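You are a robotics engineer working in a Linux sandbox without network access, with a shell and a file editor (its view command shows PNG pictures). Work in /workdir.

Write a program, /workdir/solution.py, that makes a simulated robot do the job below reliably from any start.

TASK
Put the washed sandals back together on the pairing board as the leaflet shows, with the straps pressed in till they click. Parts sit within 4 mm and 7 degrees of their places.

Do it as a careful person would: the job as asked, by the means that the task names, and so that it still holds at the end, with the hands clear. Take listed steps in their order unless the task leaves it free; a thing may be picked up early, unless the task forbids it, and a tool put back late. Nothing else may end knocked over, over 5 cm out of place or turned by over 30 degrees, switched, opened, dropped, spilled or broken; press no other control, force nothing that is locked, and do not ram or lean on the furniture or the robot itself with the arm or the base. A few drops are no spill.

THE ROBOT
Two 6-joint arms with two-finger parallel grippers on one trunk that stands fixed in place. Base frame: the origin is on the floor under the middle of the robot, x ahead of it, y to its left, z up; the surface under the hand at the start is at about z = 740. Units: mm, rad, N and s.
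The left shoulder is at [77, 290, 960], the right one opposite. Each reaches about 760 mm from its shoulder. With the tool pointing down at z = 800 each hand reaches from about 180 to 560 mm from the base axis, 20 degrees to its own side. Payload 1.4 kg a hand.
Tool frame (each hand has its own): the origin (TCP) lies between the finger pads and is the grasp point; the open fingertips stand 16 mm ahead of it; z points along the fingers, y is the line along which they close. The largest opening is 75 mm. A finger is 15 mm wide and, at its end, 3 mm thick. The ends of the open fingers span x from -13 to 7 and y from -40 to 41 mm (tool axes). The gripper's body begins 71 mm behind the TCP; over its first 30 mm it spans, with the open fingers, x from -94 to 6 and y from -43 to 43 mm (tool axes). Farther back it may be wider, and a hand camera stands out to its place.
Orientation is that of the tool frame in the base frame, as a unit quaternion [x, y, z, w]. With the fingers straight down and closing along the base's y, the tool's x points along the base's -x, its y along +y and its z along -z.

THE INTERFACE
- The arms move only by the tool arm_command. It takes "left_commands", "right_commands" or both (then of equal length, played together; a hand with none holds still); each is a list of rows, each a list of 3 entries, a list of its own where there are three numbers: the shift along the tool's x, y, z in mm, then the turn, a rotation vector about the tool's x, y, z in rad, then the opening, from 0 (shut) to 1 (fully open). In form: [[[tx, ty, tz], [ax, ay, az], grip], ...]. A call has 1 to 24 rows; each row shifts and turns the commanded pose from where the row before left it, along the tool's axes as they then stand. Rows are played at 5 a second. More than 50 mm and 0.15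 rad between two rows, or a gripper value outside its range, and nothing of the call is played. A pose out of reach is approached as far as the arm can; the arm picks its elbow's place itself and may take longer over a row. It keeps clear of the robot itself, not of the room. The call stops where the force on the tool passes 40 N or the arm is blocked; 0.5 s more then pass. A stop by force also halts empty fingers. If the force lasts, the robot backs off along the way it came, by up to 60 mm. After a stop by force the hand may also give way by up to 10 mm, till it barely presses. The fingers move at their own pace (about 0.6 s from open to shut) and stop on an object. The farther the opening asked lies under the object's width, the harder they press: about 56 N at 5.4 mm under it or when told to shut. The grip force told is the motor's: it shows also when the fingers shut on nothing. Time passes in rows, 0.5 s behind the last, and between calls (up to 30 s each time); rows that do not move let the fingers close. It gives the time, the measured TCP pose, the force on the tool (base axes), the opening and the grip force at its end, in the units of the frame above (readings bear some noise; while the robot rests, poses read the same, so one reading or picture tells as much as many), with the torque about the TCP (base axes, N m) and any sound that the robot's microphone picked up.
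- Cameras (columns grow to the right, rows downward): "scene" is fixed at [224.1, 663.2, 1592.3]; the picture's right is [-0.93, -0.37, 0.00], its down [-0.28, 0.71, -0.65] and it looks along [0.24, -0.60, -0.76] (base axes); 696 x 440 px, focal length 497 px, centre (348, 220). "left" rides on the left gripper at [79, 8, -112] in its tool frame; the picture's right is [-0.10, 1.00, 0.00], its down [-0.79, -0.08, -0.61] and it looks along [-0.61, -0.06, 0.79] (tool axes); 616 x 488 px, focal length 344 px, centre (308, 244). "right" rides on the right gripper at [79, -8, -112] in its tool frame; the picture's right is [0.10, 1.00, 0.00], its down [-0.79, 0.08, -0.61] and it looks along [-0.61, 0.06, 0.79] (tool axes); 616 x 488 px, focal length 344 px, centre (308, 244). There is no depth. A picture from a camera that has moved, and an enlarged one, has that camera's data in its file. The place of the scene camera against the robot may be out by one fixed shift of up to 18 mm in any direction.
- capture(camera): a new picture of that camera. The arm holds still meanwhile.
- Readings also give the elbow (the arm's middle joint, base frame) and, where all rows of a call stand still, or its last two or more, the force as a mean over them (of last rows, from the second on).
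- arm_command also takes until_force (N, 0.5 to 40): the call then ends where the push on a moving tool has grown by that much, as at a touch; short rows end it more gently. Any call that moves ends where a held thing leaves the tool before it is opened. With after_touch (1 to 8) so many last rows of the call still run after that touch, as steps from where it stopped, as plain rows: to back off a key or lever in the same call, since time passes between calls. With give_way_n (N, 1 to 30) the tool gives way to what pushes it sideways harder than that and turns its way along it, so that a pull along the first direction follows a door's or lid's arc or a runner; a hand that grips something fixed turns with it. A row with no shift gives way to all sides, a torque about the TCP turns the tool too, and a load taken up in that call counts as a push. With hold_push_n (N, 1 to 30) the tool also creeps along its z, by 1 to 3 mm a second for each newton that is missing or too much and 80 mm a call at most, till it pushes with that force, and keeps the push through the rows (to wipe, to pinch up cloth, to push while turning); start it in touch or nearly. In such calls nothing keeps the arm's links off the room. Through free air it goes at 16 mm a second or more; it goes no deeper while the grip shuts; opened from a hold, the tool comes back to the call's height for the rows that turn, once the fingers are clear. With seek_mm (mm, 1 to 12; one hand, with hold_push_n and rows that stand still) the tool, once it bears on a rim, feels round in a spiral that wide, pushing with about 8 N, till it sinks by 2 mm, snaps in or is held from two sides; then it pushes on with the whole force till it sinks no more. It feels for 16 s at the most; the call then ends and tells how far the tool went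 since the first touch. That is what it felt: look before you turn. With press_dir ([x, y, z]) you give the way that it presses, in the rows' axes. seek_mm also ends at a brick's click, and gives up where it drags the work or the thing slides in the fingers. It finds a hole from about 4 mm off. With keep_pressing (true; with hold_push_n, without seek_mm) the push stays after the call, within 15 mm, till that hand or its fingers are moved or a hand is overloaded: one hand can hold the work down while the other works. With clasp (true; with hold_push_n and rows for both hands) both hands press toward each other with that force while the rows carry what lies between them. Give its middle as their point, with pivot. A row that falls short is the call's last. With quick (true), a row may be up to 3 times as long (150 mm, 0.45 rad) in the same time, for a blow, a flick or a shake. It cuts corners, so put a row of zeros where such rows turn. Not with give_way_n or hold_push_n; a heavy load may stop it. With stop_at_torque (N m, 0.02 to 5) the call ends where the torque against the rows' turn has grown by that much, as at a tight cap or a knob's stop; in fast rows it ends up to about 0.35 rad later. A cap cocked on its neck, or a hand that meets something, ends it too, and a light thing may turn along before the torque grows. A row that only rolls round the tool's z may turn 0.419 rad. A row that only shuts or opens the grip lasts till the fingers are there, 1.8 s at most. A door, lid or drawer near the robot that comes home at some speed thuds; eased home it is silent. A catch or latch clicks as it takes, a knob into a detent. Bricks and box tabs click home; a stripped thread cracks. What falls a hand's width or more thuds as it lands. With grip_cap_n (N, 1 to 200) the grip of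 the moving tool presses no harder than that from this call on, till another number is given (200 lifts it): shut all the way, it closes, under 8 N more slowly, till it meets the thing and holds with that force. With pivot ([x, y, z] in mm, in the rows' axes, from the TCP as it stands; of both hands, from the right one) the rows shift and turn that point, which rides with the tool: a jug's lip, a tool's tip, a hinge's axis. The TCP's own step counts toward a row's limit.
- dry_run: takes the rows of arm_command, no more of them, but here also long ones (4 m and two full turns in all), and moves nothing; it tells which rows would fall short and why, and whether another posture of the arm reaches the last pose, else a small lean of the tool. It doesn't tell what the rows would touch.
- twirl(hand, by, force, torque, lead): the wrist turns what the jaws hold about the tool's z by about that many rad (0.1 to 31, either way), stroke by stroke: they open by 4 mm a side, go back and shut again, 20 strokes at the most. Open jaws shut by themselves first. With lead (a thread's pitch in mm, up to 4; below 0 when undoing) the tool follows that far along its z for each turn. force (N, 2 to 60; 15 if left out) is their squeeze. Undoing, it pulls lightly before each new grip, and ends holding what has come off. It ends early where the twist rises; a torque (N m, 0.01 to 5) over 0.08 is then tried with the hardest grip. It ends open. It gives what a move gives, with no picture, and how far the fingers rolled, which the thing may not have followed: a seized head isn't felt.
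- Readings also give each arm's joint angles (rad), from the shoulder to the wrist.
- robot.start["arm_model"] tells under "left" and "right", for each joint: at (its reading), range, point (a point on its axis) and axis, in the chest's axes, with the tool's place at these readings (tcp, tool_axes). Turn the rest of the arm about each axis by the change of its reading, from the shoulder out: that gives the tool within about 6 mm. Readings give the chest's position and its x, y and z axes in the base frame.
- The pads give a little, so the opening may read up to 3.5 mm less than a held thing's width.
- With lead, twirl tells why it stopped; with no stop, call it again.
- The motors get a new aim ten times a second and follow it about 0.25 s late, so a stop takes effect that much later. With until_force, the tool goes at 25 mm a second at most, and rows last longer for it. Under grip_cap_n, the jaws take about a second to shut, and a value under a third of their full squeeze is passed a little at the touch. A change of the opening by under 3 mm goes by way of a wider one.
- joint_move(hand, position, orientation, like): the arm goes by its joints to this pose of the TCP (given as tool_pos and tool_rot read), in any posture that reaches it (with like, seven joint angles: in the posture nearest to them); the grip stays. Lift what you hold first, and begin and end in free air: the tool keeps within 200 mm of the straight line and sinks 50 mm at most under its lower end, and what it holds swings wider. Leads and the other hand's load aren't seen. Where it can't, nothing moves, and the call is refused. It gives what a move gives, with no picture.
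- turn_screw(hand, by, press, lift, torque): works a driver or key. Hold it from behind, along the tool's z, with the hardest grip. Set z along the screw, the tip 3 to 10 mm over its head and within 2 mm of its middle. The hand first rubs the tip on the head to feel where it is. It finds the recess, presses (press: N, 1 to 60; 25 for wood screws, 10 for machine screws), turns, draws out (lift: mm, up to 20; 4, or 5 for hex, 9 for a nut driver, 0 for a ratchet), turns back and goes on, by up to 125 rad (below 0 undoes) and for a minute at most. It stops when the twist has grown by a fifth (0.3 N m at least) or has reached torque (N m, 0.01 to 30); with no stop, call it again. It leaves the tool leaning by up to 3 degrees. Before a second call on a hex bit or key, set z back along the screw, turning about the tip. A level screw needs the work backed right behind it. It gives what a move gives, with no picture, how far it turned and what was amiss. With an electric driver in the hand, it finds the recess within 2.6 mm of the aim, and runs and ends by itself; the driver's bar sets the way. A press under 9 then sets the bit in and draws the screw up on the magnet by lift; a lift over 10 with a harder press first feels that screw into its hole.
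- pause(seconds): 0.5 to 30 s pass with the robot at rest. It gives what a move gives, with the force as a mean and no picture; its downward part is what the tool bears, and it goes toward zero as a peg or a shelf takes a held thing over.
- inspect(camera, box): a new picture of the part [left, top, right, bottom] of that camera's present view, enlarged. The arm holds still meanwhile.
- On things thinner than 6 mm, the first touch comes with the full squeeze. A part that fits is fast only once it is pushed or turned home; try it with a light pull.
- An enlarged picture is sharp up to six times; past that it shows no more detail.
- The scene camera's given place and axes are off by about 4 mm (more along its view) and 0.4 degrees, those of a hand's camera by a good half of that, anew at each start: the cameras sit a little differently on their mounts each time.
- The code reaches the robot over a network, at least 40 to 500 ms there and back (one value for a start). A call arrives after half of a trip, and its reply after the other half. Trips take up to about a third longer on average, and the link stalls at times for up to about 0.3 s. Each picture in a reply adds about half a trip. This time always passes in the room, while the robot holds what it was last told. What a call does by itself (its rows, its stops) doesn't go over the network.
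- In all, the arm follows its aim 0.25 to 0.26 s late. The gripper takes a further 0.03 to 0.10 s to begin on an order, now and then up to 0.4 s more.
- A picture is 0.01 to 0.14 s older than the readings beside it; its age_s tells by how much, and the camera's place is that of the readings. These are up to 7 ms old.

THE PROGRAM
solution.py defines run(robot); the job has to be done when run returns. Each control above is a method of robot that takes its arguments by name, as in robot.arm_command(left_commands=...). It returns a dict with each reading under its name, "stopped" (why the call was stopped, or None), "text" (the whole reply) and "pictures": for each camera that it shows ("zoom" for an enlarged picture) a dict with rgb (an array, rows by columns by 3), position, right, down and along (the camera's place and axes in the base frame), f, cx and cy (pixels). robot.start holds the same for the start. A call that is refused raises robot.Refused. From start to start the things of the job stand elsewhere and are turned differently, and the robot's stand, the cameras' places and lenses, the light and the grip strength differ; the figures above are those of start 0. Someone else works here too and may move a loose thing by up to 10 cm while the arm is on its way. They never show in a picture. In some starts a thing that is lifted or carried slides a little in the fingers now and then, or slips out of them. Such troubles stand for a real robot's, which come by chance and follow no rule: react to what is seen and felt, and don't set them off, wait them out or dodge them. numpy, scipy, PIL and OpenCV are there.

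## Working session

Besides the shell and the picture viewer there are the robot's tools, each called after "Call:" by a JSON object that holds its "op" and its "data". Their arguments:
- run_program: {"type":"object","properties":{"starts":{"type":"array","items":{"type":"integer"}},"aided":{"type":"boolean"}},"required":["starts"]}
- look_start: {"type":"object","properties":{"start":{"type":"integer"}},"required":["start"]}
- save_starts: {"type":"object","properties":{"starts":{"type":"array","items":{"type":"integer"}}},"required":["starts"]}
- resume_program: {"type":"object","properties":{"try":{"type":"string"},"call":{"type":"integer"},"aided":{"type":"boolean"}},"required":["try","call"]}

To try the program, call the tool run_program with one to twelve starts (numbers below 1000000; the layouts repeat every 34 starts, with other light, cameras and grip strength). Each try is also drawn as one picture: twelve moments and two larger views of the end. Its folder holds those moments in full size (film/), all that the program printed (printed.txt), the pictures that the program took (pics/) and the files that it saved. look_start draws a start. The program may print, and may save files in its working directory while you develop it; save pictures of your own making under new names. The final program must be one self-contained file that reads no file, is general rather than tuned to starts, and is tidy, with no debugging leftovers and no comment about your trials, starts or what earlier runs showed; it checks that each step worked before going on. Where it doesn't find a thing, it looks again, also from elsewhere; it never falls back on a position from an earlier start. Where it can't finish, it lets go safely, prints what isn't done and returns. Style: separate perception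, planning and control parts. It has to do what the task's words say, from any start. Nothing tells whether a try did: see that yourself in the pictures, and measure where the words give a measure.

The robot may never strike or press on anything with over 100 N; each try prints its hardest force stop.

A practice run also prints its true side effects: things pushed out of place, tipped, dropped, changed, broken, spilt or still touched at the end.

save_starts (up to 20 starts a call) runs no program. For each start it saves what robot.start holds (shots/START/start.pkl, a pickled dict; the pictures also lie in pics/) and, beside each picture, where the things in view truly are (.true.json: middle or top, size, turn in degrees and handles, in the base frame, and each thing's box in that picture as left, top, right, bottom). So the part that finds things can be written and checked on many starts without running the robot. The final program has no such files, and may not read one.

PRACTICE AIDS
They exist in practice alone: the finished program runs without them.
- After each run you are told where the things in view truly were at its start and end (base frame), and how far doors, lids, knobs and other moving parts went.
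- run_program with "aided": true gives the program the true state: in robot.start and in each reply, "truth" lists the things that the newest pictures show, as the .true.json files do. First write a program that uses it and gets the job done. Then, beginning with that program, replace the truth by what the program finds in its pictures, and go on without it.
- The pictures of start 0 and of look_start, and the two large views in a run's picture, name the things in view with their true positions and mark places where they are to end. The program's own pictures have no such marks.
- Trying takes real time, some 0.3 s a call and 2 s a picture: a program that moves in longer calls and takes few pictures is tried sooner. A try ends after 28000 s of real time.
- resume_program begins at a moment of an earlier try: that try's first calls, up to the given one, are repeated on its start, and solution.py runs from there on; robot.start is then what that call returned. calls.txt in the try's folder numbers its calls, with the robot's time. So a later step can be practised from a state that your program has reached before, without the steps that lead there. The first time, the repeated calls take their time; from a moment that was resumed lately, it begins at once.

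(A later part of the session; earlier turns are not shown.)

```bash
cd /workdir && wc -l src/*.py && cat src/h_job.py
```

```text
   175 src/a_geom.py
   193 src/b_shapes.py
   208 src/c_edges.py
   156 src/d_world.py
   203 src/e_find.py
   322 src/f_plan.py
   135 src/g_arm.py
   510 src/h_job.py
    56 src/x_base.py
   105 src/x_debug.py
    26 src/x_exp.py
    33 src/x_probe.py
    13 src/x_run.py
  2135 total
# ======================================================================================
# Control: looking and moving about, picking things up and putting them down.
# ======================================================================================

# Points of the left half of the table that a survey looks at, in two rounds.
SURVEY_POINTS = [[(430, 80), (380, 340), (560, 360), (690, 300)], [(330, 40), (480, 540), (760, 320), (300, 480)]]


def survey_views(turns):
    """Views of the whole table, as (hand, point, distance, from which side)."""
    return [(hand, np.array([x, y * SIDE[hand], TABLE_Z]), 400, turn * SIDE[hand])
            for turn in turns for points in SURVEY_POINTS for hand in HANDS for x, y in points]


def nearer_hand(point):
    return "left" if point[1] > 0 else "right"


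def views_of(point, distance):
    hand = nearer_hand(point)
    hands = [hand, OTHER[hand] if abs(point[1]) < 150 else hand, hand]
    return [(hand, np.array([*point[:2], TABLE_Z]), distance, turn * SIDE[hand]) for hand, turn in zip(hands, (0, -1.0, 0.9))]


class Bench:
    """The robot with what it knows of its table."""

    def __init__(self, robot, kinds):
        self.robot, self.world, self.chance = robot, World(kinds), np.random.default_rng(0)
        self.arms = {hand: Arm(robot, self.world, hand) for hand in HANDS}
        self.first_pictures = {hand: Picture(robot.start["pictures"][hand]) for hand in HANDS}
        self.board, self.parked, self.taken_at = self.world.things[0], set(), {}
        for hand in HANDS:
            self.world.find_mount(hand, self.first_pictures[hand])

    def planner(self, thing=None):
        return Planner(self.world, thing, self.chance)

    def loose(self):
        return [thing for thing in self.world.riders(None) if thing is not self.board]

    def misfit(self, thing, T):
        """A thing's shift and turn from a pose."""
        offsets = [offset_of(inv(T) @ self.world.pose_of(thing) @ twin) for twin in thing.kind.twins]
        return min(offsets, key=lambda offset: norm(offset[3:]))

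    def picture(self, hand, points=None):
        """A new picture from a hand, enlarged on these points if there are any."""
        whole = self.first_pictures[hand]
        if points is None:
            return Picture(self.robot.capture(camera=hand)["pictures"][hand], whole.grey)
        pixels = whole.pixels(apply(inv(self.world.camera(hand)), points)).clip(0, whole.size)
        size = whole.size * np.clip(((np.ptp(pixels, axis=0) + 30) / whole.size).max(), 0.25, 1.0)
        corner = ((pixels.min(0) + pixels.max(0) - size) / 2).clip(0, whole.size - size)
        box = np.round([*corner, *(corner + size)]).astype(int).tolist()
        return Picture(self.robot.inspect(camera=hand, box=box)["pictures"]["zoom"], whole.grey)

    def look_round(self, hand):
        search = Search(self.world, hand, self.picture(hand))
        search.check_known([self.board] + self.loose(), self.loose())
        search.find_missing()

    def take_view(self, hand, *view):
        self.travel(hand, self.planner().viewpoint(hand, *view))
        self.look_round(hand)

    def look_for_lost(self, hands=HANDS):
        """Look for missing things where they were last seen."""
        for thing in self.world.things:
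            if thing.pose is None and thing.last_place is not None and nearer_hand(thing.last_place) in hands:
                for view in views_of(thing.last_place, 330):
                    if thing.pose is None:
                        self.take_view(*view)
                thing.last_place = None

    def survey(self, turns, enough, things):
        """Take one view of the table after another, till any or all of these things are found."""
        self.look_for_lost()
        for view in survey_views(turns):
            if enough(thing.pose is not None for thing in things):
                return
            self.take_view(*view)
            self.look_for_lost(view[:1])

    def travel(self, hand, joints, load=None):
        self.park(OTHER[hand])
        self.parked.discard(hand)
        arm = self.arms[hand]
        if load is None:
            arm.grip = 1.0
        arm.move(*self.planner(load).route(hand, joints), pace=42.0 if load is None else 30.0)

    def park(self, hand):
        if hand not in self.parked:
            rest = hand_down((270, 450 * SIDE[hand], 960), 0.6 * SIDE[hand], 0.2)
            self.arms[hand].move(*self.planner().route(hand, solve_joints(hand, rest)[0]), still=2)
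            self.parked.add(hand)

    def pick(self, thing, plan):
        world, hand, arm = self.world, plan.hand, self.arms[plan.hand]
        planner, planned = self.planner(thing), thing.pose
        self.travel(hand, planner.raised(hand, drawn_up(planned @ plan.grasp, 28), 27))
        self.look_round(hand)
        if thing.pose is None or np.any(np.abs(self.misfit(thing, planned)) > 12 * FREE):
            raise Mishap("it is not where it was seen before")
        grasp = min((twin @ plan.grasp for twin in thing.kind.twins),
                    key=lambda G: norm(turn_of(inv(planned @ plan.grasp) @ thing.pose @ G)))
        arm.grip = plan.opening / FULL_OPENING
        self.reach_round(hand, thing, grasp)
        arm.set_fingers(0, rows=3)
        if abs(arm.opening - plan.width) > 4 or arm.opening < EMPTY_GRIP:
            raise Mishap("the fingers did not close on it")
        world.put(thing, thing.pose, FREE, hand)
        self.taken_at[hand] = world.pose_of(hand)
        arm.move(planner.raised(hand, world.pose_of(hand), 25), planner.raised(hand, world.pose_of(hand), 45), pace=15.0)
        self.look_at_load(hand, thing, 2.0)

    def reach_round(self, hand, thing, grasp):
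        """Bring the open fingers down on either side of a thing."""
        world, arm = self.world, self.arms[hand]
        slack, short = np.array([2.5, 3.5, 1.6] if thing.kind.flat else [3.5, 3.5, 3.0]), np.zeros(6)
        for attempt in range(6):
            above, goal = (world.joints_for(hand, drawn_up(thing.pose @ grasp, rise)) + short
                           for rise in (16 if attempt else 28, 0))
            arm.follow([*paced([arm.joints, above], 12.0), above, *paced([above, goal], 12.0)], still=4)
            short += 0.7 * np.clip(goal - arm.joints - short, -0.03, 0.03)
            world.loosen(thing, RESTING + 0.2 * FREE)
            if not world.observe(hand, self.picture(hand), thing, 0.5):
                world.forget(thing)
                raise Mishap("it is not between the fingers")
            gap = (inv(thing.pose) @ world.pose_of(hand) - grasp)[:3, 3]
            if np.all(np.abs(gap) < slack * (1 + 0.15 * attempt)):
                return
        raise Mishap("the fingers do not get round it")

    def look_at_load(self, hand, thing, slide, base=None, points=None):
        """See how a held thing sits in the fingers now, and where its base is."""
        world = self.world
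        if self.arms[hand].opening < EMPTY_GRIP:
            raise Mishap("it has slipped out of the fingers")
        picture = self.picture(hand, points)
        if base not in (None, self.board):
            world.loosen(base, slide * RESTING)
        base_seen = base is None or world.observe(hand, picture, base)
        if not Search(world, hand, picture).find_load(thing, slide):
            raise Mishap("it is not seen in the fingers")
        if not base_seen and not world.observe(hand, picture, base):
            raise Mishap(f"the {base.name} is not seen in its place")

    def put_down(self, hand, thing, goal, look=True):
        """Carry a thing over a place and lower it till it rests on what is there."""
        world, arm, planner = self.world, self.arms[hand], self.planner(thing)
        points = apply(goal, thing.kind.underside)
        goal = shifted(goal, np.max(world.heights(points, [thing] + world.riders(thing)) - points[:, 2]) * UP)
        self.travel(hand, planner.raised(hand, goal @ inv(thing.pose), 35), thing)
        if look:
            self.look_at_load(hand, thing, 1.0)
        tool = goal @ inv(thing.pose)
        lowest = apply(tool, np.vstack(hand_points(arm.opening)))[:, 2].min()
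        arm.follow(paced([arm.joints, planner.raised(hand, tool, max(-2.0, TABLE_Z + 2 - lowest))], 10.0))
        world.forget(thing)
        self.withdraw(hand)
        self.look_round(hand)

    def withdraw(self, hand):
        """Open the fingers, a little at first, draw them off the way they came onto the thing, and lift them."""
        arm, planner = self.arms[hand], self.planner()
        arm.relax()
        arm.set_fingers(arm.opening + np.clip(2 * arm.opening, 8, 18), rows=2)
        here = self.world.pose_of(hand)
        taken_at = self.taken_at.pop(hand, here)
        off = here @ inv(taken_at) @ drawn_up(taken_at, 25)
        off[2, 3] = max(off[2, 3], here[2, 3] + 3)
        arm.move(planner.raised(hand, off, 0), planner.raised(hand, off, here[2, 3] + 55 - off[2, 3]), pace=15.0, still=2)
        arm.set_fingers(FULL_OPENING)

    def free_hands(self):
        """After a mishap: put down what is still held, and lift the hand clear."""
        for hand in set(HANDS) - self.parked:
            for thing in self.world.riders(hand):
                if self.arms[hand].opening > EMPTY_GRIP:
                    place = self.planner(thing).nearest_free_place(hand)
                    return self.put_down(hand, thing, self.taken_at[hand] @ thing.pose if place is None else place, look=False)
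                self.world.forget(thing)
            self.withdraw(hand)


# ======================================================================================
# Control: the job.
# ======================================================================================

MOST_TRIES = 12
HOVER_GAP = 3.5
# After each miss, a part is aimed this far aside from where its seat is seen.
ASIDE = [(0, 0), (0, 0), (0, 0.9), (0, -0.9), (0.8, 0), (-0.8, 0), (0, 1.8), (0, -1.8)]
PUSHES = (4.0, 3.0, 3.0, 3.0)
SLOTS_IN_VIEW = level(oblong(-15, 0, 130, 110), 0)
SANDAL_IN_VIEW = np.vstack([level(oblong(0, 0, 210, 110), 0), level(oblong(10, 0, 90, 40), 72)])


class Fitting:
    """How a part goes down between pegs, rim or slots that are this deep.

    It has to pass through the pose `mouth`, counted from its seat, with its lowest edge within `play` in x and y,
    and is then dipped so much farther.
    """

    def __init__(self, depth, mouth, play, dip):
        self.depth, self.mouth, self.play, self.dip = depth, mouth, np.array(play), dip


BETWEEN_PEGS = Fitting(PEG_HEIGHT, pose((0, 0, 1.5)), (1.4, 1.4), 4.0)
INSIDE_RIM = Fitting(5.0, pose((0.8, 0, 6.9), (0, -0.028, 0)), (1.4, 0.7), 7.0)
INTO_SLOTS = Fitting(TAB_LENGTH, pose((0, 0, TAB_LENGTH)), (0.85, 0.85), 7.0)


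class Seat:
    """Where a part belongs: its place on a base, and how it fits in there."""

    def __init__(self, world, side, name, kind, base, place, fitting):
        self.world, self.side, self.name, self.kind, self.base = world, side, f"{side} {name}", kind, base
        self.place, self.fitting, self.tries = pose(place), fitting, 0

    @property
    def part(self):
        return next((thing for thing in self.world.riders(self.base) if thing.kind is self.kind), None)


def leaflet_steps(world):
    """The seats of each step of the leaflet, in its order."""
    board, soles = world.things[0], dict(zip(HANDS, world.things[1:3]))
    yield [Seat(world, side, "sole", SOLES[side], board, (*SEAT * (1, SIDE[side]), 0), BETWEEN_PEGS) for side in HANDS]
    yield [Seat(world, side, "footbed", BEDS[side], soles[side], SOLE_FLOOR * UP, INSIDE_RIM) for side in HANDS]
    for name, colour in (("toe strap", YELLOW), ("instep strap", RED)):
        place = (STRAP_X[colour], 0, SOLE_HEIGHT - TAB_LENGTH)
        yield [Seat(world, side, name, STRAPS[colour], soles[side], place, INTO_SLOTS) for side in HANDS]


class Job(Bench):
    def __init__(self, robot):
        kinds = [("board", BOARD)] + [(f"{side} sole", SOLES[side]) for side in HANDS]
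        kinds += [(f"{side} footbed", BEDS[side]) for side in HANDS]
        kinds += [("toe strap", STRAPS[YELLOW])] * 2 + [("instep strap", STRAPS[RED])] * 2
        super().__init__(robot, kinds)
        self.steps = list(leaflet_steps(self.world))
        self.seats, self.sole_seats = sum(self.steps, []), dict(zip(HANDS, self.steps[0]))

    def run(self):
        self.guarded("survey", self.begin)
        for _ in range(3):
            while (seat := self.next_seat()) is not None:
                seat.tries += 1
                if not self.guarded(seat.name, self.advance, seat) and seat.tries % 2 == 0:
                    self.guarded("check", self.check_seats)
            self.guarded("check", self.check_seats)
            if self.next_seat() is None:
                break
        for hand in HANDS:
            self.guarded("parking", self.park, hand)
        empty = [seat.name for seat in self.seats if seat.part is None]
        print("Not done: " + ", ".join(empty) if empty else "Both sandals are together.")

    def guarded(self, name, step, *args):
        """Take a step. If it goes wrong, say so and get the hands free."""
        try:
            step(*args)
            return True
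        except Mishap as mishap:
            print(f"{name}: {mishap}")
        for _ in range(3):
            try:
                self.free_hands()
                break
            except Mishap as mishap:
                print(f"{name}, letting go: {mishap}")
        return False

    def begin(self):
        for arm in self.arms.values():
            arm.reset_aim()
        self.survey([0.0], all, self.world.things)

    def next_seat(self):
        """An empty seat of the first step that is not done, unless that step has been given up."""
        for step in self.steps:
            empty = [seat for seat in step if seat.part is None]
            if empty:
                seat = min(empty, key=lambda seat: seat.tries // 4)
                return seat if seat.tries < MOST_TRIES else None
        return None

    def home(self, seat):
        return self.world.pose_of(seat.base) @ seat.place

    def new_click(self):
        """Whether more straps have clicked home than are counted as seated."""
        seated = sum(seat.part is not None and not seat.kind.flat for seat in self.seats)
        return sum(arm.clicks for arm in self.arms.values()) > seated

    def foot_heights(self, thing, seat):
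        return apply(inv(self.home(seat)) @ self.world.pose_of(thing), thing.kind.feet)[:, 2]

    def sits(self, thing, seat):
        error = self.misfit(thing, self.home(seat))
        return norm(error[:2]) < 4 and abs(error[5]) < 0.1 and self.foot_heights(thing, seat).max() < 0.65 * seat.fitting.depth

    def advance(self, seat):
        """Bring a seat's part one carry nearer to it."""
        thing = self.part_for(seat)
        if self.sits(thing, seat) and (seat.kind.flat or self.new_click()):
            self.world.put(thing, thing.pose, FREE, seat.base)
            return
        plan, others = None, [other for other in self.loose() if other is not thing]
        in_the_way = [other for other in others if self.distance(other, seat.kind, self.home(seat)) < 8]
        if not in_the_way:
            plan = self.planner(thing).transfer(self.arrivals(seat, [0.0]), whim=0.3 * (seat.tries - 1))
            in_the_way = [other for other in others for T in (thing.pose, self.home(seat))
                          if self.distance(other, seat.kind, T) < 70]
        while plan is None and in_the_way:
            thing = in_the_way.pop(self.chance.integers(len(in_the_way)))
            plan = self.planner(thing).transfer()
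        if plan is None:
            self.world.forget(self.part_for(seat))
            raise Mishap("no hand can get at it")
        self.pick(thing, plan)
        if plan.final:
            self.put_in(plan.hand, thing, seat)
        else:
            self.put_down(plan.hand, thing, plan.goal)

    def distance(self, thing, kind, T):
        """About how far, seen from above, a thing is from a part of this kind at this pose."""
        own, other = apply(thing.pose, thing.kind.underside), apply(T, kind.underside)
        return norm((own[:, None] - other)[..., :2]).min()

    def part_for(self, seat):
        spare = [thing for thing in self.world.things if thing.kind is seat.kind and thing.carrier is None]
        self.survey([0.0, 0.9, -0.9], any, spare)
        found = [thing for thing in spare if thing.pose is not None]
        if not found:
            seat.tries += MOST_TRIES // 2
            raise Mishap("it was not found")
        return max(found, key=lambda thing: SIDE[seat.side] * thing.pose[1, 3] + 2000 * self.sits(thing, seat))

    def arrivals(self, seat, tilts):
        """The poses in which a part may arrive at its seat."""
        T = shifted(self.home(seat), 4 * UP)
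        return np.array([T @ pose(turn=(0, tilt, 0)) @ twin for twin in seat.kind.twins for tilt in tilts])

    def put_in(self, hand, thing, seat):
        world = self.world
        place = self.way_in(hand, thing, seat)
        self.travel(hand, self.planner(thing).raised(hand, world.pose_of(seat.base) @ place @ inv(thing.pose), 36), thing)
        self.look_at_load(hand, thing, 1.0, seat.base)
        insert = {BETWEEN_PEGS: self.lay_sole, INSIDE_RIM: self.lay_footbed, INTO_SLOTS: self.press_strap}[seat.fitting]
        try:
            insert(hand, thing, seat, self.way_in(hand, thing, seat))
        except Mishap:
            if not self.new_click():
                raise
        if seat.kind.flat:
            world.put(thing, world.pose_of(thing), 2 * FREE, seat.base)
        else:
            world.put(thing, self.home(seat), 0.5 * FREE, seat.base)
            self.centre_sandal(hand, self.sole_seats[seat.side])
        self.withdraw(hand)
        if seat.kind.flat and self.doubtful(hand, [seat]):
            self.check_seats()

    def way_in(self, hand, thing, seat):
        """The pose on its base that a part can best be brought to, as it sits in the fingers."""
        tilts = [0.0, 0.03, -0.03] if seat.kind.flat else [0.0, 0.04, -0.04, 0.08, -0.08]
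        goals = self.arrivals(seat, tilts)
        tools = goals @ inv(thing.pose)
        costs = strain(self.world.joints_for(hand, tools), 0.5) + 30 * np.tile(np.abs(tilts), len(seat.kind.twins))
        costs += self.planner(thing).ground.crowding(shifted(tools, 3 * UP), self.arms[hand].opening)
        if not np.isfinite(costs).any():
            raise Mishap("it sits too crookedly in the fingers")
        return inv(self.world.pose_of(seat.base)) @ shifted(goals[costs.argmin()], -4 * UP)

    def lay_sole(self, hand, thing, seat, place):
        """Set a sole down between its pegs, and again while it lands off their middle."""
        for attempt in range(7):
            heights = self.dip_in(hand, thing, seat, place)
            off = self.misfit(thing, self.home(seat))[:2]
            if heights.mean() < 4 and heights.max() < seat.fitting.depth - 1.5:
                if norm(off) < 1.5 + 0.6 * attempt:
                    return
                place = shifted(place, (*-0.5 * off, 0))
        raise Mishap("it does not go down between the pegs")

    def lay_footbed(self, hand, thing, seat, place):
        """Lower a footbed into its sole heel first, so that the rim guides the rest of it."""
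        for aside in ASIDE:
            if self.dip_in(hand, thing, seat, shifted(place, (*aside, 0))).min() < seat.fitting.depth - 1.8:
                self.bring_home(hand, thing, seat, place)
                self.arms[hand].push_down(2.5)
                if self.look_closely(hand, thing, seat, 0.7).max() < seat.fitting.depth - 0.8:
                    return
                self.arms[hand].relax()
        raise Mishap("it does not go into the sole")

    def press_strap(self, hand, thing, seat, place):
        """Dip a strap's tabs into their slots, and press on it till it clicks."""
        for aside in ASIDE:
            if self.dip_in(hand, thing, seat, shifted(place, (*aside, 0))).max() < seat.fitting.depth - 1.5:
                self.bring_home(hand, thing, seat, place)
                for force in PUSHES:
                    if not self.new_click():
                        self.arms[hand].push_down(force)
                self.arms[hand].relax()
            if self.new_click():
                return
        raise Mishap("it does not click into its slots")

    def centre_sandal(self, hand, seat):
        """With a strap that has clicked still in the fingers, draw its sandal back to the middle between the pegs."""
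        world = self.world
        for _ in range(3):
            picture = self.picture(hand)
            world.loosen(seat.part, RESTING)
            if not (world.observe(hand, picture, self.board) and world.observe(hand, picture, seat.part)):
                return
            back = inv(world.pose_of(seat.part)) @ self.home(seat)
            middles = level([(x, 0) for x in STRAP_X.values()], 0)
            if norm((apply(back, middles) - middles)[:, :2]).max() < 2.3:
                return
            slide = flat_pose(*back[:2, 3], 0, yaw_of(back))
            self.bring_to(hand, self.home(seat) @ slide @ inv(self.home(seat)) @ world.pose_of(hand))

    def bring_home(self, hand, thing, seat, place):
        """Go on to a part's place in its sole, drawing the sole half way back to the middle between the pegs."""
        sole = self.world.pose_of(seat.base)
        back = (self.home(self.sole_seats[seat.side]) - sole)[:3, 3] * (0.5, 0.5, 0)
        self.bring_to(hand, shifted(sole, back.clip(-1.5, 1.5)) @ place @ inv(thing.pose))

    def bring_to(self, hand, T):
        arm = self.arms[hand]
        arm.follow(np.linspace(arm.joints, self.world.joints_for(hand, T), 4)[1:], still=2)

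    def dip_in(self, hand, thing, seat, place):
        """Line a part up just over its seat and dip it in. Gives how high its feet still are."""
        turn = self.line_up(hand, thing, seat, seat.place @ seat.fitting.mouth @ inv(seat.place) @ place)
        if not self.new_click():
            self.arms[hand].dip(turn)
        return self.look_closely(hand, thing, seat, 1.0)

    def line_up(self, hand, thing, seat, mouth):
        """Hover where the shoulder alone will take a part through this pose on its base. Gives the turn for that."""
        world, arm, feet, fitting = self.world, self.arms[hand], thing.kind.feet, seat.fitting
        at_mouth = apply(inv(seat.place) @ mouth, feet)[:, 2]
        play = fitting.play + 0.17 * (at_mouth - at_mouth.min())[:, None] * thing.kind.flat
        wary = arm.swoop_lag is None
        for attempt in range(8):
            target = world.pose_of(seat.base) @ mouth
            goal = world.joints_for(hand, target @ inv(thing.pose))
            if not np.isfinite(strain(goal, 0.25)):
                raise Mishap("it has slid too far in the fingers")
            lever = -jacobian(hand, goal, target[:3, 3])[2, 1]
            arm.swoop(goal - SHOULDER * (fitting.depth - at_mouth.min() + HOVER_GAP + 2.5 * wary) / lever)
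            heights = self.look_closely(hand, thing, seat, 0.3)
            target = world.pose_of(seat.base) @ mouth
            turn = (world.pose_of(thing)[2, 3] - target[2, 3]) / lever
            landing = inv(target) @ world.tool_at(hand, arm.joints + turn * SHOULDER) @ thing.pose
            miss = np.max(np.abs(apply(landing, feet) - feet)[:, :2] / play)
            if miss < 1 + 0.15 * attempt or heights.max() < fitting.depth - 2.5 or self.new_click():
                return turn + fitting.dip / lever
            wary = heights.min() < fitting.depth + 0.5
        raise Mishap("it cannot be lined up")

    def look_closely(self, hand, thing, seat, slide):
        """Look at a held part and its seat. Gives how high the part's feet still are."""
        points = None if seat.base is self.board else apply(self.home(seat), SLOTS_IN_VIEW)
        self.look_at_load(hand, thing, slide, seat.base, points)
        return self.foot_heights(thing, seat)

    def doubtful(self, hand, seats):
        """Those of these seats whose parts new pictures do not show in their places."""
        world, left = self.world, []
        world.observe(hand, self.picture(hand), self.board)
        for side in sorted({seat.side for seat in seats}):
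            sole_seat = self.sole_seats[side]
            picture = self.picture(hand, apply(self.home(sole_seat), SANDAL_IN_VIEW))
            if sole_seat not in seats and sole_seat.part is not None:
                world.loosen(sole_seat.part, RESTING)
                world.observe(hand, picture, sole_seat.part)
            for seat in seats:
                if seat.side == side:
                    world.loosen(seat.part, FREE)
                    if not (world.observe(hand, picture, seat.part) and self.sits(seat.part, seat)):
                        left.append(seat)
        return left

    def check_seats(self):
        """Look over the board. A part that is not seen in its place from any side counts as loose again."""
        world, seats = self.world, [seat for seat in self.seats if seat.part is not None]
        for hand, *view in views_of(self.board.pose[:3, 3], 300) if seats else ():
            self.travel(hand, self.planner().viewpoint(hand, *view))
            seats = self.doubtful(hand, seats)
            if not seats:
                return
            for seat in seats:
                world.loosen(seat.part, 4 * FREE)
        for seat in seats:
            print(f"{seat.name}: it does not sit in its place")
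            world.put(seat.part, world.pose_of(seat.part), 3 * FREE)


def run(robot):
    Job(robot).run()
```

```bash
cd /workdir && cat src/f_plan.py
```

```text
# ======================================================================================
# Planning: how each sort of part may be gripped.
# ======================================================================================

FULL_OPENING, EMPTY_GRIP = 75.0, 1.0
FINGERTIP = np.array([(6.4, 0.0, 15.0), (-6.5, 0.0, 15.0)])
HALF_TURN = pose(turn=(0, 0, np.pi))
YAWS = np.arange(24) * np.pi / 12
TWISTS = np.radians([0, 15, -15, 26, -26, 36, -36, 45, -45])
# Where along a sole or a footbed it may be gripped, how deep, and at what cost.
SOLE_STATIONS = [(-48, 9.0, 0.0)]
BED_STATIONS = [(-18, 8.5, 0.0), (-36, 8.5, 0.3), (-55, 8.5, 1.5), (38, 8.5, 2.5), (-18, 5.5, 4.0), (-42, 5.5, 4.0)]
ON_ITS_SIDE = pose((0, 0, BAND_WIDTH / 2), (0, -np.pi / 2, 0))
ALMOST_UPRIGHT = pose(turn=(0, -0.1, 0))


def grasp_from_above(x, y, top, depth, yaw, lean):
    """The tool's pose with the fingertips about x, y and reaching so deep below a top."""
    T = hand_down((0, 0, 0), yaw, lean)
    return shifted(T, (*((x, y) - apply(T, (3 * lean, 0, 11))[:2]), top - depth - apply(T, FINGERTIP)[:, 2].min()))


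def flat_grasps(outline, top, mirrored, stations):
    """Grasps across a sole or a footbed, as (tool pose, width, cost)."""
    inner, outer = outline[:15], outline[:13:-1]
    for x, depth, cost in stations:
        right, left = (np.interp([x - 5, x + 5], *flank.T) for flank in (inner, outer))
        middle = (left + right) / (-2 if mirrored else 2)
        for turn in (0, np.pi):
            for lean in np.radians(np.arange(0, 46, 5)):
                yaw = np.arctan2(middle[1] - middle[0], 10) + turn
                yield grasp_from_above(x, middle.mean(), top, depth, yaw, lean), np.mean(left - right), cost + 2 * lean ** 2


def strap_grasps(colour):
    """Grasps of a standing strap, across its width at the pad."""
    for yaw in (np.pi / 2, -np.pi / 2):
        for cant in np.radians([0, 5, -5, 10, -10, 15, -15, 22, -22]):
            for lean in np.radians(np.arange(-14, 64, 7)):
                T = pose(turn=(0, 0, yaw)) @ pose(turn=(cant, 0, 0)) @ hand_down((0, 0, 0), 0, lean)
                T = shifted(T, (0, 0, STRAP_TOP[colour] - 4) - apply(T, (-2, 0, 2)))
                yield T, BAND_WIDTH, 1.2 * lean ** 2 + 3 * abs(cant) + 14 * cant ** 2


def side_grasps(colour):
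    """Grasps of a strap that lies on its side: anywhere along its arch to move it, slanting at a leg to stand it up."""
    to_strap, arch = inv(ON_ITS_SIDE), strap_arch(colour)
    for k in (1, 2, 3, 4, 6, 8, 9, 10, 11):
        (y, z), (dy, dz) = arch[k] + (0, 2.0 * (k == 6)), arch[k + 1] - arch[k - 1]
        for yaw in np.arctan2(dy, -dz) + np.array([0, np.pi]):
            for lean in np.radians([5, 25, 44]):
                yield to_strap @ grasp_from_above(-z, y, BAND_WIDTH, 14, yaw, lean), 9.0 if k == 6 else 5.5, 1 + lean + 2 * (k != 6)
    for side in (1, -1):
        for lean in np.radians([46, 50]):
            slope = side * (0.11 if colour == YELLOW else 0.04)
            yield to_strap @ grasp_from_above(-13, side * (STRAP_SPAN[colour] - 1), BAND_WIDTH, 15, slope, lean), 4.5, 0.0


def turned(rest, yaws):
    return [pose(turn=yaw * UP) @ rest for yaw in yaws]


class Kind:
    """One sort of thing: its shape, the hue and area it is found by, how it may lie and be gripped.

    `twins` are the turns that leave it the same.
    """

    def __init__(self, shape, hue, area, rests, grasps=(), lying_grasps=(), twins=()):
        self.shape, self.hue, self.area, self.rests, self.twins = shape, hue, area, rests, [np.eye(4), *twins]
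        self.grasps, self.lying_grasps = list(grasps), list(lying_grasps)
        self.middle, self.height = (shape.corners.min(0) + shape.corners.max(0)) / 2, np.ptp(shape.corners[:, 2])
        self.flat, self.feet = self.height < 30, shape.corners[shape.corners[:, 2] < 0.1]
        self.underside = np.vstack([self.feet * share for share in (1, 0.7, 0.3)]) if self.flat else shape.corners


BOARD = Kind(board_shape(), CORK, 45000, turned(pose(BOARD_SIZE[2] * UP), (-0.12, 0, 0.12)))
SOLES = {side: Kind(sole_shape(side == "right"), BLUE, 11500, turned(np.eye(4), YAWS),
                    flat_grasps(FOOT, SOLE_HEIGHT, side == "right", SOLE_STATIONS)) for side in HANDS}
BEDS = {side: Kind(footbed_shape(side == "right"), CORK, 8500, turned(np.eye(4), YAWS),
                   flat_grasps(inset(FOOT, BED_INSET), BED_HEIGHT, side == "right", BED_STATIONS)) for side in HANDS}
STRAPS = {colour: Kind(strap_shape(colour), colour, 1500, turned(np.eye(4), YAWS[:12]) + turned(ON_ITS_SIDE, YAWS),
                       strap_grasps(colour), side_grasps(colour), [HALF_TURN]) for colour in (YELLOW, RED)}


# ======================================================================================
# Planning: room for the hand, which grasp by which arm, and the way there.
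# ======================================================================================

# Counted from the middle of the board: the table's front edge, the foot of the leaflets,
# the free lanes beside the middle leaflet, and where the neighbours' things begin.
TABLE_EDGE, LEAFLET_FOOT, LANE, NEIGHBOURS = -220.0, 141.0, (212.0, 428.0), 545.0
LEAFLET_SLOPE, LEAFLET_HEIGHT = 2.0, 290.0
# Till the board is seen, the hands keep clear of leaflets as near as those behind a board here.
NEAREST_BOARD = np.array([420.0, 0.0, TABLE_Z])
FREE_VIEW = np.array([-0.31, 0.0, 0.95])
CELL, GRID_CORNER, GRID_SIZE = 3.0, np.array([-100.0, -960.0]), (380, 640)


def hand_points(opening):
    """Points strewn over the fingers' ends, and over the rest of the hand with its camera."""
    def section(z):
        x0, x1, y0, y1 = (np.interp(z, FINGER[:, 0], FINGER[:, k]) for k in (1, 2, 3, 4))
        return [(x, side * (opening / 2 + y1), z) for side in (1, -1) for x in np.linspace(x0, x1, 2 + int((x1 - x0) / 30))]

    half = max(52.0, opening / 2 + 24)
    plate = [(x, y, z) for x in np.linspace(-94, 8, 4) for y in np.linspace(-half, half, 4) for z in (-55, -85)]
    camera = [(87 + x, y, -122 + z) for x, z in ((17, 0), (12, 12), (0, 17), (-17, 0), (-45, 6)) for y in (-20, 20)]
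    motor = [(-44 + x, y, -190) for x, y in ((32, 0), (0, 32), (-32, 0), (0, -32))]
    return np.array(section(15) + section(4) + section(-8)), np.array(section(-22) + section(-38) + plate + camera + motor)


def spread_over(poses, points):
    return np.einsum("...ij,kj->...ki", poses[..., :3, :3], points, optimize=True) + poses[..., None, :3, 3]


class Ground:
    """How high things stand at each spot of the table, widened by three margins."""

    def __init__(self, world, without=()):
        self.board = NEAREST_BOARD if world.things[0].pose is None else world.things[0].pose[:3, 3]
        x, y = (GRID_CORNER - self.board[:2])[:, None, None] + CELL * np.indices(GRID_SIZE)
        height = np.clip((x - LEAFLET_FOOT + 8) * LEAFLET_SLOPE, 0, LEAFLET_HEIGHT)
        height *= (np.abs(y) < LANE[0]) | (np.abs(y) > LANE[1])
        height = (TABLE_Z + height).astype(np.float32)
        faces = [face for thing in world.known() if thing not in without for face in
                 apply(world.pose_of(thing), thing.kind.shape.faces[thing.kind.shape.paints != PLAIN])]
        for face in sorted(faces, key=lambda face: face[:, 2].max()):
            corners = np.round((face[:, 1::-1] - GRID_CORNER[::-1]) / CELL).astype(np.int32)
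            cv2.fillConvexPoly(height, corners, float(face[:, 2].max()))
        self.heights = [cv2.dilate(height, cv2.getStructuringElement(cv2.MORPH_ELLIPSE, (n, n))) for n in (3, 7, 13)]

    def gaps(self, points, margin):
        cells = np.round((points[..., :2] - GRID_CORNER) / CELL).astype(int).clip(0, np.array(GRID_SIZE) - 1)
        return points[..., 2] - self.heights[margin][cells[..., 0], cells[..., 1]]

    def crowding(self, poses, opening):
        """For each tool pose, a cost for coming near to things; it is infinite for touching them."""
        tips, body = (spread_over(poses, points) for points in hand_points(opening))
        touching = (self.gaps(tips, 0).min(-1) < 0) | (self.gaps(body, 1).min(-1) < 6) | (body[..., 0].min(-1) < 110)
        cost = 1.5 * (self.gaps(tips, 1).min(-1) < 1) + 2 * ramp(self.gaps(body, 2).min(-1), 25, 5)
        return np.where(touching, np.inf, cost)

    def free_places(self, kind, rest, chance, most=700):
        """Poses on the bare table where a part could be put down."""
        spots = np.mgrid[TABLE_EDGE + 40:150:22, -NEIGHBOURS:NEIGHBOURS:22, 0:1].reshape(3, -1).T + (*self.board[:2], TABLE_Z)
        rest = shifted(rest, -apply(rest, kind.middle) * (1, 1, 0))
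        poses = np.tile(turned(rest, YAWS), (len(spots), 1, 1))
        poses = shifted(poses, np.repeat(spots, 24, 0))
        points = spread_over(poses, np.unique(np.round(kind.shape.corners / 12) * 12, axis=0))
        bare = points[..., 2] - self.gaps(points, 2) < TABLE_Z + 1
        x, y = np.moveaxis(points[..., :2] - self.board[:2], -1, 0)
        poses = poses[np.all(bare & (x > TABLE_EDGE + 15) & (np.abs(y) < NEIGHBOURS - 40), 1)]
        return chance.permutation(poses)[:most]


def strain(joints, margin=1.0):
    """A cost for postures near the limits of the arm; it is infinite within this share of the safe margin."""
    room, elbow = joint_room(joints), joints[..., 2]
    return np.where((room < 0.07 * margin) | (elbow < 0.36 + 0.16 * margin), np.inf,
                    2 * ramp(room, 0.3, 0.07) ** 2 + 3 * ramp(elbow, 1.1, 0.52) ** 2)


class Transfer:
    """One carry: this hand takes a part with this grasp and brings it to this pose.

    Where the arm cannot meet the part squarely, it comes with a twist, and the closing fingers turn the part.
    """

    def __init__(self, cost, hand, grasp, twist, goal, final):
        self.cost, self.hand, self.twist, self.goal, self.final = cost, hand, pose(turn=twist * UP), goal, final
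        self.grasp, self.width = self.twist @ grasp[0], grasp[1]
        self.opening = FULL_OPENING if twist else wide_enough(self.grasp, self.width)


def wide_enough(grasp, width):
    return min(FULL_OPENING, width + 22 + 30 * min(abs(grasp[2, 1]), 0.4))


def awkwardness(grasp):
    """A cost for seating a part with a grasp that is canted, or leans so far that the camera hardly sees the seat."""
    lean = np.arccos(-grasp[2, 2] / np.hypot(grasp[2, 0], grasp[2, 2]))
    return np.inf if lean > 0.9 or abs(grasp[2, 1]) > 0.45 else 5 * ramp(lean, 0.55, 0.98) ** 2


class Planner:
    """Plans for one part, among the other things as they stand now."""

    def __init__(self, world, thing, chance):
        self.world, self.thing, self.chance = world, thing, chance
        self.ground = Ground(world, [] if thing is None else [thing] + world.riders(thing))

    def tool_costs(self, hand, poses, opening):
        """For each tool pose, the cost of getting there from straight above."""
        cost = sum(strain(self.world.joints_for(hand, shifted(poses, rise * UP))) for rise in (0, 28)) / 2
        reached = np.isfinite(cost)
        if reached.any():
            cost[reached] += self.ground.crowding(poses[reached], opening)
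        return cost

    def grasp_costs(self, hand, poses, grasps, opening=None):
        """A table of costs, with a row for each pose of the part and a column for each grasp."""
        columns = [self.tool_costs(hand, poses @ G, opening or wide_enough(G, width)) + cost / 2 for G, width, cost in grasps]
        return np.reshape(columns, (len(grasps), len(poses))).T

    def take_costs(self, hand, grasps, twists):
        """For each grasp, the cost of taking the part where it lies, and the twist that this needs."""
        here = self.world.pose_of(self.thing)
        table = np.vstack([self.grasp_costs(hand, here @ pose(turn=twist * UP)[None], grasps, twist and FULL_OPENING)
                           + 3 * (twist != 0) + 7 * twist ** 2 for twist in twists])
        return table.min(0), np.array(twists)[table.argmin(0)]

    def transfer(self, goals=None, whim=0.0):
        """The first carry on the cheapest way to one of the goals, straight or by way of the table.

        A strap on its side is first stood up. Without goals the part is only put out of the way.
        """
        kind, here = self.thing.kind, self.world.pose_of(self.thing)
        lying = tilt_of(here) > 0.8
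        grasps, rest = (kind.lying_grasps, ON_ITS_SIDE) if lying else (kind.grasps, np.eye(4))
        final = goals is not None and not lying
        if final:
            goal_costs = np.array([[awkwardness(grasp) for grasp, _, _ in grasps]])
        else:
            aside = goals is None
            goals = self.ground.free_places(kind, ALMOST_UPRIGHT if lying else rest, self.chance)
            goal_costs = (self.remoteness(goals) + aside * 6 * ramp(norm(goals[:, :2, 3] - here[:2, 3]), 150, 50))[:, None]
        takes, twists, puts, plans = {}, {}, {}, []
        for hand in HANDS:
            takes[hand], twists[hand] = self.take_costs(hand, grasps, TWISTS[:1 if lying else 5 if kind.flat else 9])
            takes[hand] += whim * self.chance.random(len(grasps))
            table = self.grasp_costs(hand, goals, grasps) + goal_costs
            puts[hand] = table.min(0, initial=np.inf)
            for k in np.flatnonzero(np.isfinite(takes[hand] + puts[hand])):
                cost, goal = takes[hand][k] + puts[hand][k], goals[table[:, k].argmin()]
                plans.append(Transfer(cost, hand, grasps[k], twists[hand][k], goal, final))
        if min([plan.cost for plan in plans], default=np.inf) > 4:
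            plans += self.stopovers(grasps, rest, takes, twists, puts)
        return min(plans, key=lambda plan: plan.cost, default=None)

    def remoteness(self, places):
        return norm(places[:, :2, 3] - self.ground.board[:2] + (80, 0)) / 250

    def nearest_free_place(self, hand):
        """Where a part that is held anyhow can best be put down."""
        kind, here = self.thing.kind, self.world.pose_of(self.thing)
        rests = [np.eye(4)] + [ON_ITS_SIDE @ twin for twin in kind.twins if not kind.flat]
        places = np.vstack([self.ground.free_places(kind, rest, self.chance) for rest in rests])
        costs = self.tool_costs(hand, places @ inv(self.thing.pose), self.world.opening[hand] + 18)
        costs += norm(places[:, :2, 3] - here[:2, 3]) / 100 + 8 * (places[:, 2, 2] < 0.5)
        return places[costs.argmin()] if np.isfinite(costs).any() else None

    def stopovers(self, grasps, rest, takes, twists, puts):
        places = self.ground.free_places(self.thing.kind, rest, self.chance)

        def table(hand, costs):
            best = [k for k in np.argsort(costs)[:30] if np.isfinite(costs[k])]
            return best, self.grasp_costs(hand, places, [grasps[k] for k in best]) + costs[best]

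        onward = np.hstack([table(hand, puts[hand])[1] for hand in HANDS]).min(1, initial=30.0)
        onward += 4 + self.remoteness(places)
        for hand in HANDS:
            best, costs = table(hand, takes[hand])
            costs += onward[:, None]
            if np.isfinite(costs).any():
                place, k = np.unravel_index(costs.argmin(), costs.shape)
                yield Transfer(costs[place, k], hand, grasps[best[k]], twists[hand][best[k]], places[place], False)

    def raised(self, hand, T, rise, back=0.0):
        """Joints for a tool pose lifted and drawn back, leaning outward as far as the arm needs it."""
        out = unit((T[:3, 3] - ARM_BASE[hand]) * (1, 1, 0))
        leans = np.arange(0, 0.8, 0.04)
        poses = np.array([pose(turn=lean * np.cross(out, UP)) @ T for lean in leans])
        poses[:, :3, 3] = T[:3, 3] + rise * UP - back * out
        joints = self.world.joints_for(hand, poses)
        best = np.argmin(np.minimum(strain(joints), 60 - 100 * np.minimum(joint_room(joints), 0.3)) + 14 * leans)
        return joints[best].clip(JOINT_LOW + (0.05, 0.05, 0.25, 0.05, 0.05, 0.05), JOINT_HIGH - 0.05)

    def viewpoint(self, hand, point, distance, yaw=None):
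        """Joints that show this point in the free part of the hand's picture, from about so far and from this side."""
        heading = np.arctan2(*(point - ARM_BASE[hand])[1::-1])
        choices = [(turn, lean, share) for turn in np.arange(-1.6, 1.7, 0.2) for lean in np.arange(-0.2, 0.9, 0.1)
                   for share in (1.0, 0.85, 0.7)]
        poses = np.array([hand_down(point, (heading if yaw is None else yaw) + turn, lean)
                          @ pose(-camera_mount(hand)[:3, 3] - share * distance * FREE_VIEW) for turn, lean, share in choices])
        joints, (turn, lean, share) = self.world.joints_for(hand, poses), np.transpose(choices)
        cost = np.minimum(strain(joints) + self.ground.crowding(shifted(poses, -25 * UP), FULL_OPENING), 1000)
        return joints[np.argmin(cost + 2 * np.abs(turn) + 4 * lean ** 2 - 5 * share)].clip(JOINT_LOW, JOINT_HIGH)

    def route(self, hand, goal):
        """Corners of a low way to these joints that is clear of things and keeps a load over the table."""
        world = self.world
        points, start = np.vstack(hand_points(FULL_OPENING)), world.joints[hand]
        loaded = self.thing is not None and self.thing.carrier == hand
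        if loaded:
            points = np.vstack([points, apply(self.thing.pose, np.vstack([self.thing.kind.shape.corners, self.thing.kind.middle]))])

        def trouble(corners):
            poses = np.array([world.tool_at(hand, q) for a, b in zip(corners, corners[1:])
                              for q in np.linspace(a, b, 2 + int(np.abs(b - a).max() / 0.035))])
            swept = spread_over(poses, points)
            cost = np.maximum(18 - self.ground.gaps(swept, 2).min(1), 0) + 20 * np.maximum(3 - self.ground.gaps(swept, 0).min(1), 0)
            cost += np.maximum(100 - swept[..., 0].min(1), 0)
            if loaded:
                cost += 0.1 * np.maximum(self.ground.board[0] + TABLE_EDGE + 30 - swept[:, -1, 0], 0)
            steps = np.diff(poses[:, :3, 3], axis=0)
            low = ramp(swept[1:, :, 2].min(1) - TABLE_Z, STRAP_TOP[RED] + 8, 0)
            return cost.sum() + 0.03 * norm(steps).sum() + 0.15 * low @ norm(steps[:, :2])

        here, there = world.pose_of(hand), world.tool_at(hand, goal)
        ways = [[goal]]
        for rise in (0, 25, 50, 85, 130):
            first, last = self.raised(hand, here, rise), self.raised(hand, there, rise)
            halfway = world.tool_at(hand, (first + last) / 2)
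            ways += [[first, goal], [last, goal], [first, last, goal]]
            ways += [[first, self.raised(hand, halfway, 10, back), last, goal] for back in (-50, 60)]
            ways += [[first, self.raised(hand, here, rise, back), self.raised(hand, there, rise, back / 3), last, goal]
                     for back in (70, 160)]
            ways += [[first, self.raised(hand, there, rise, back), last, goal] for back in (70, 160)]
        return min(ways, key=lambda way: trouble([start] + way) + 0.3 * len(way))
```

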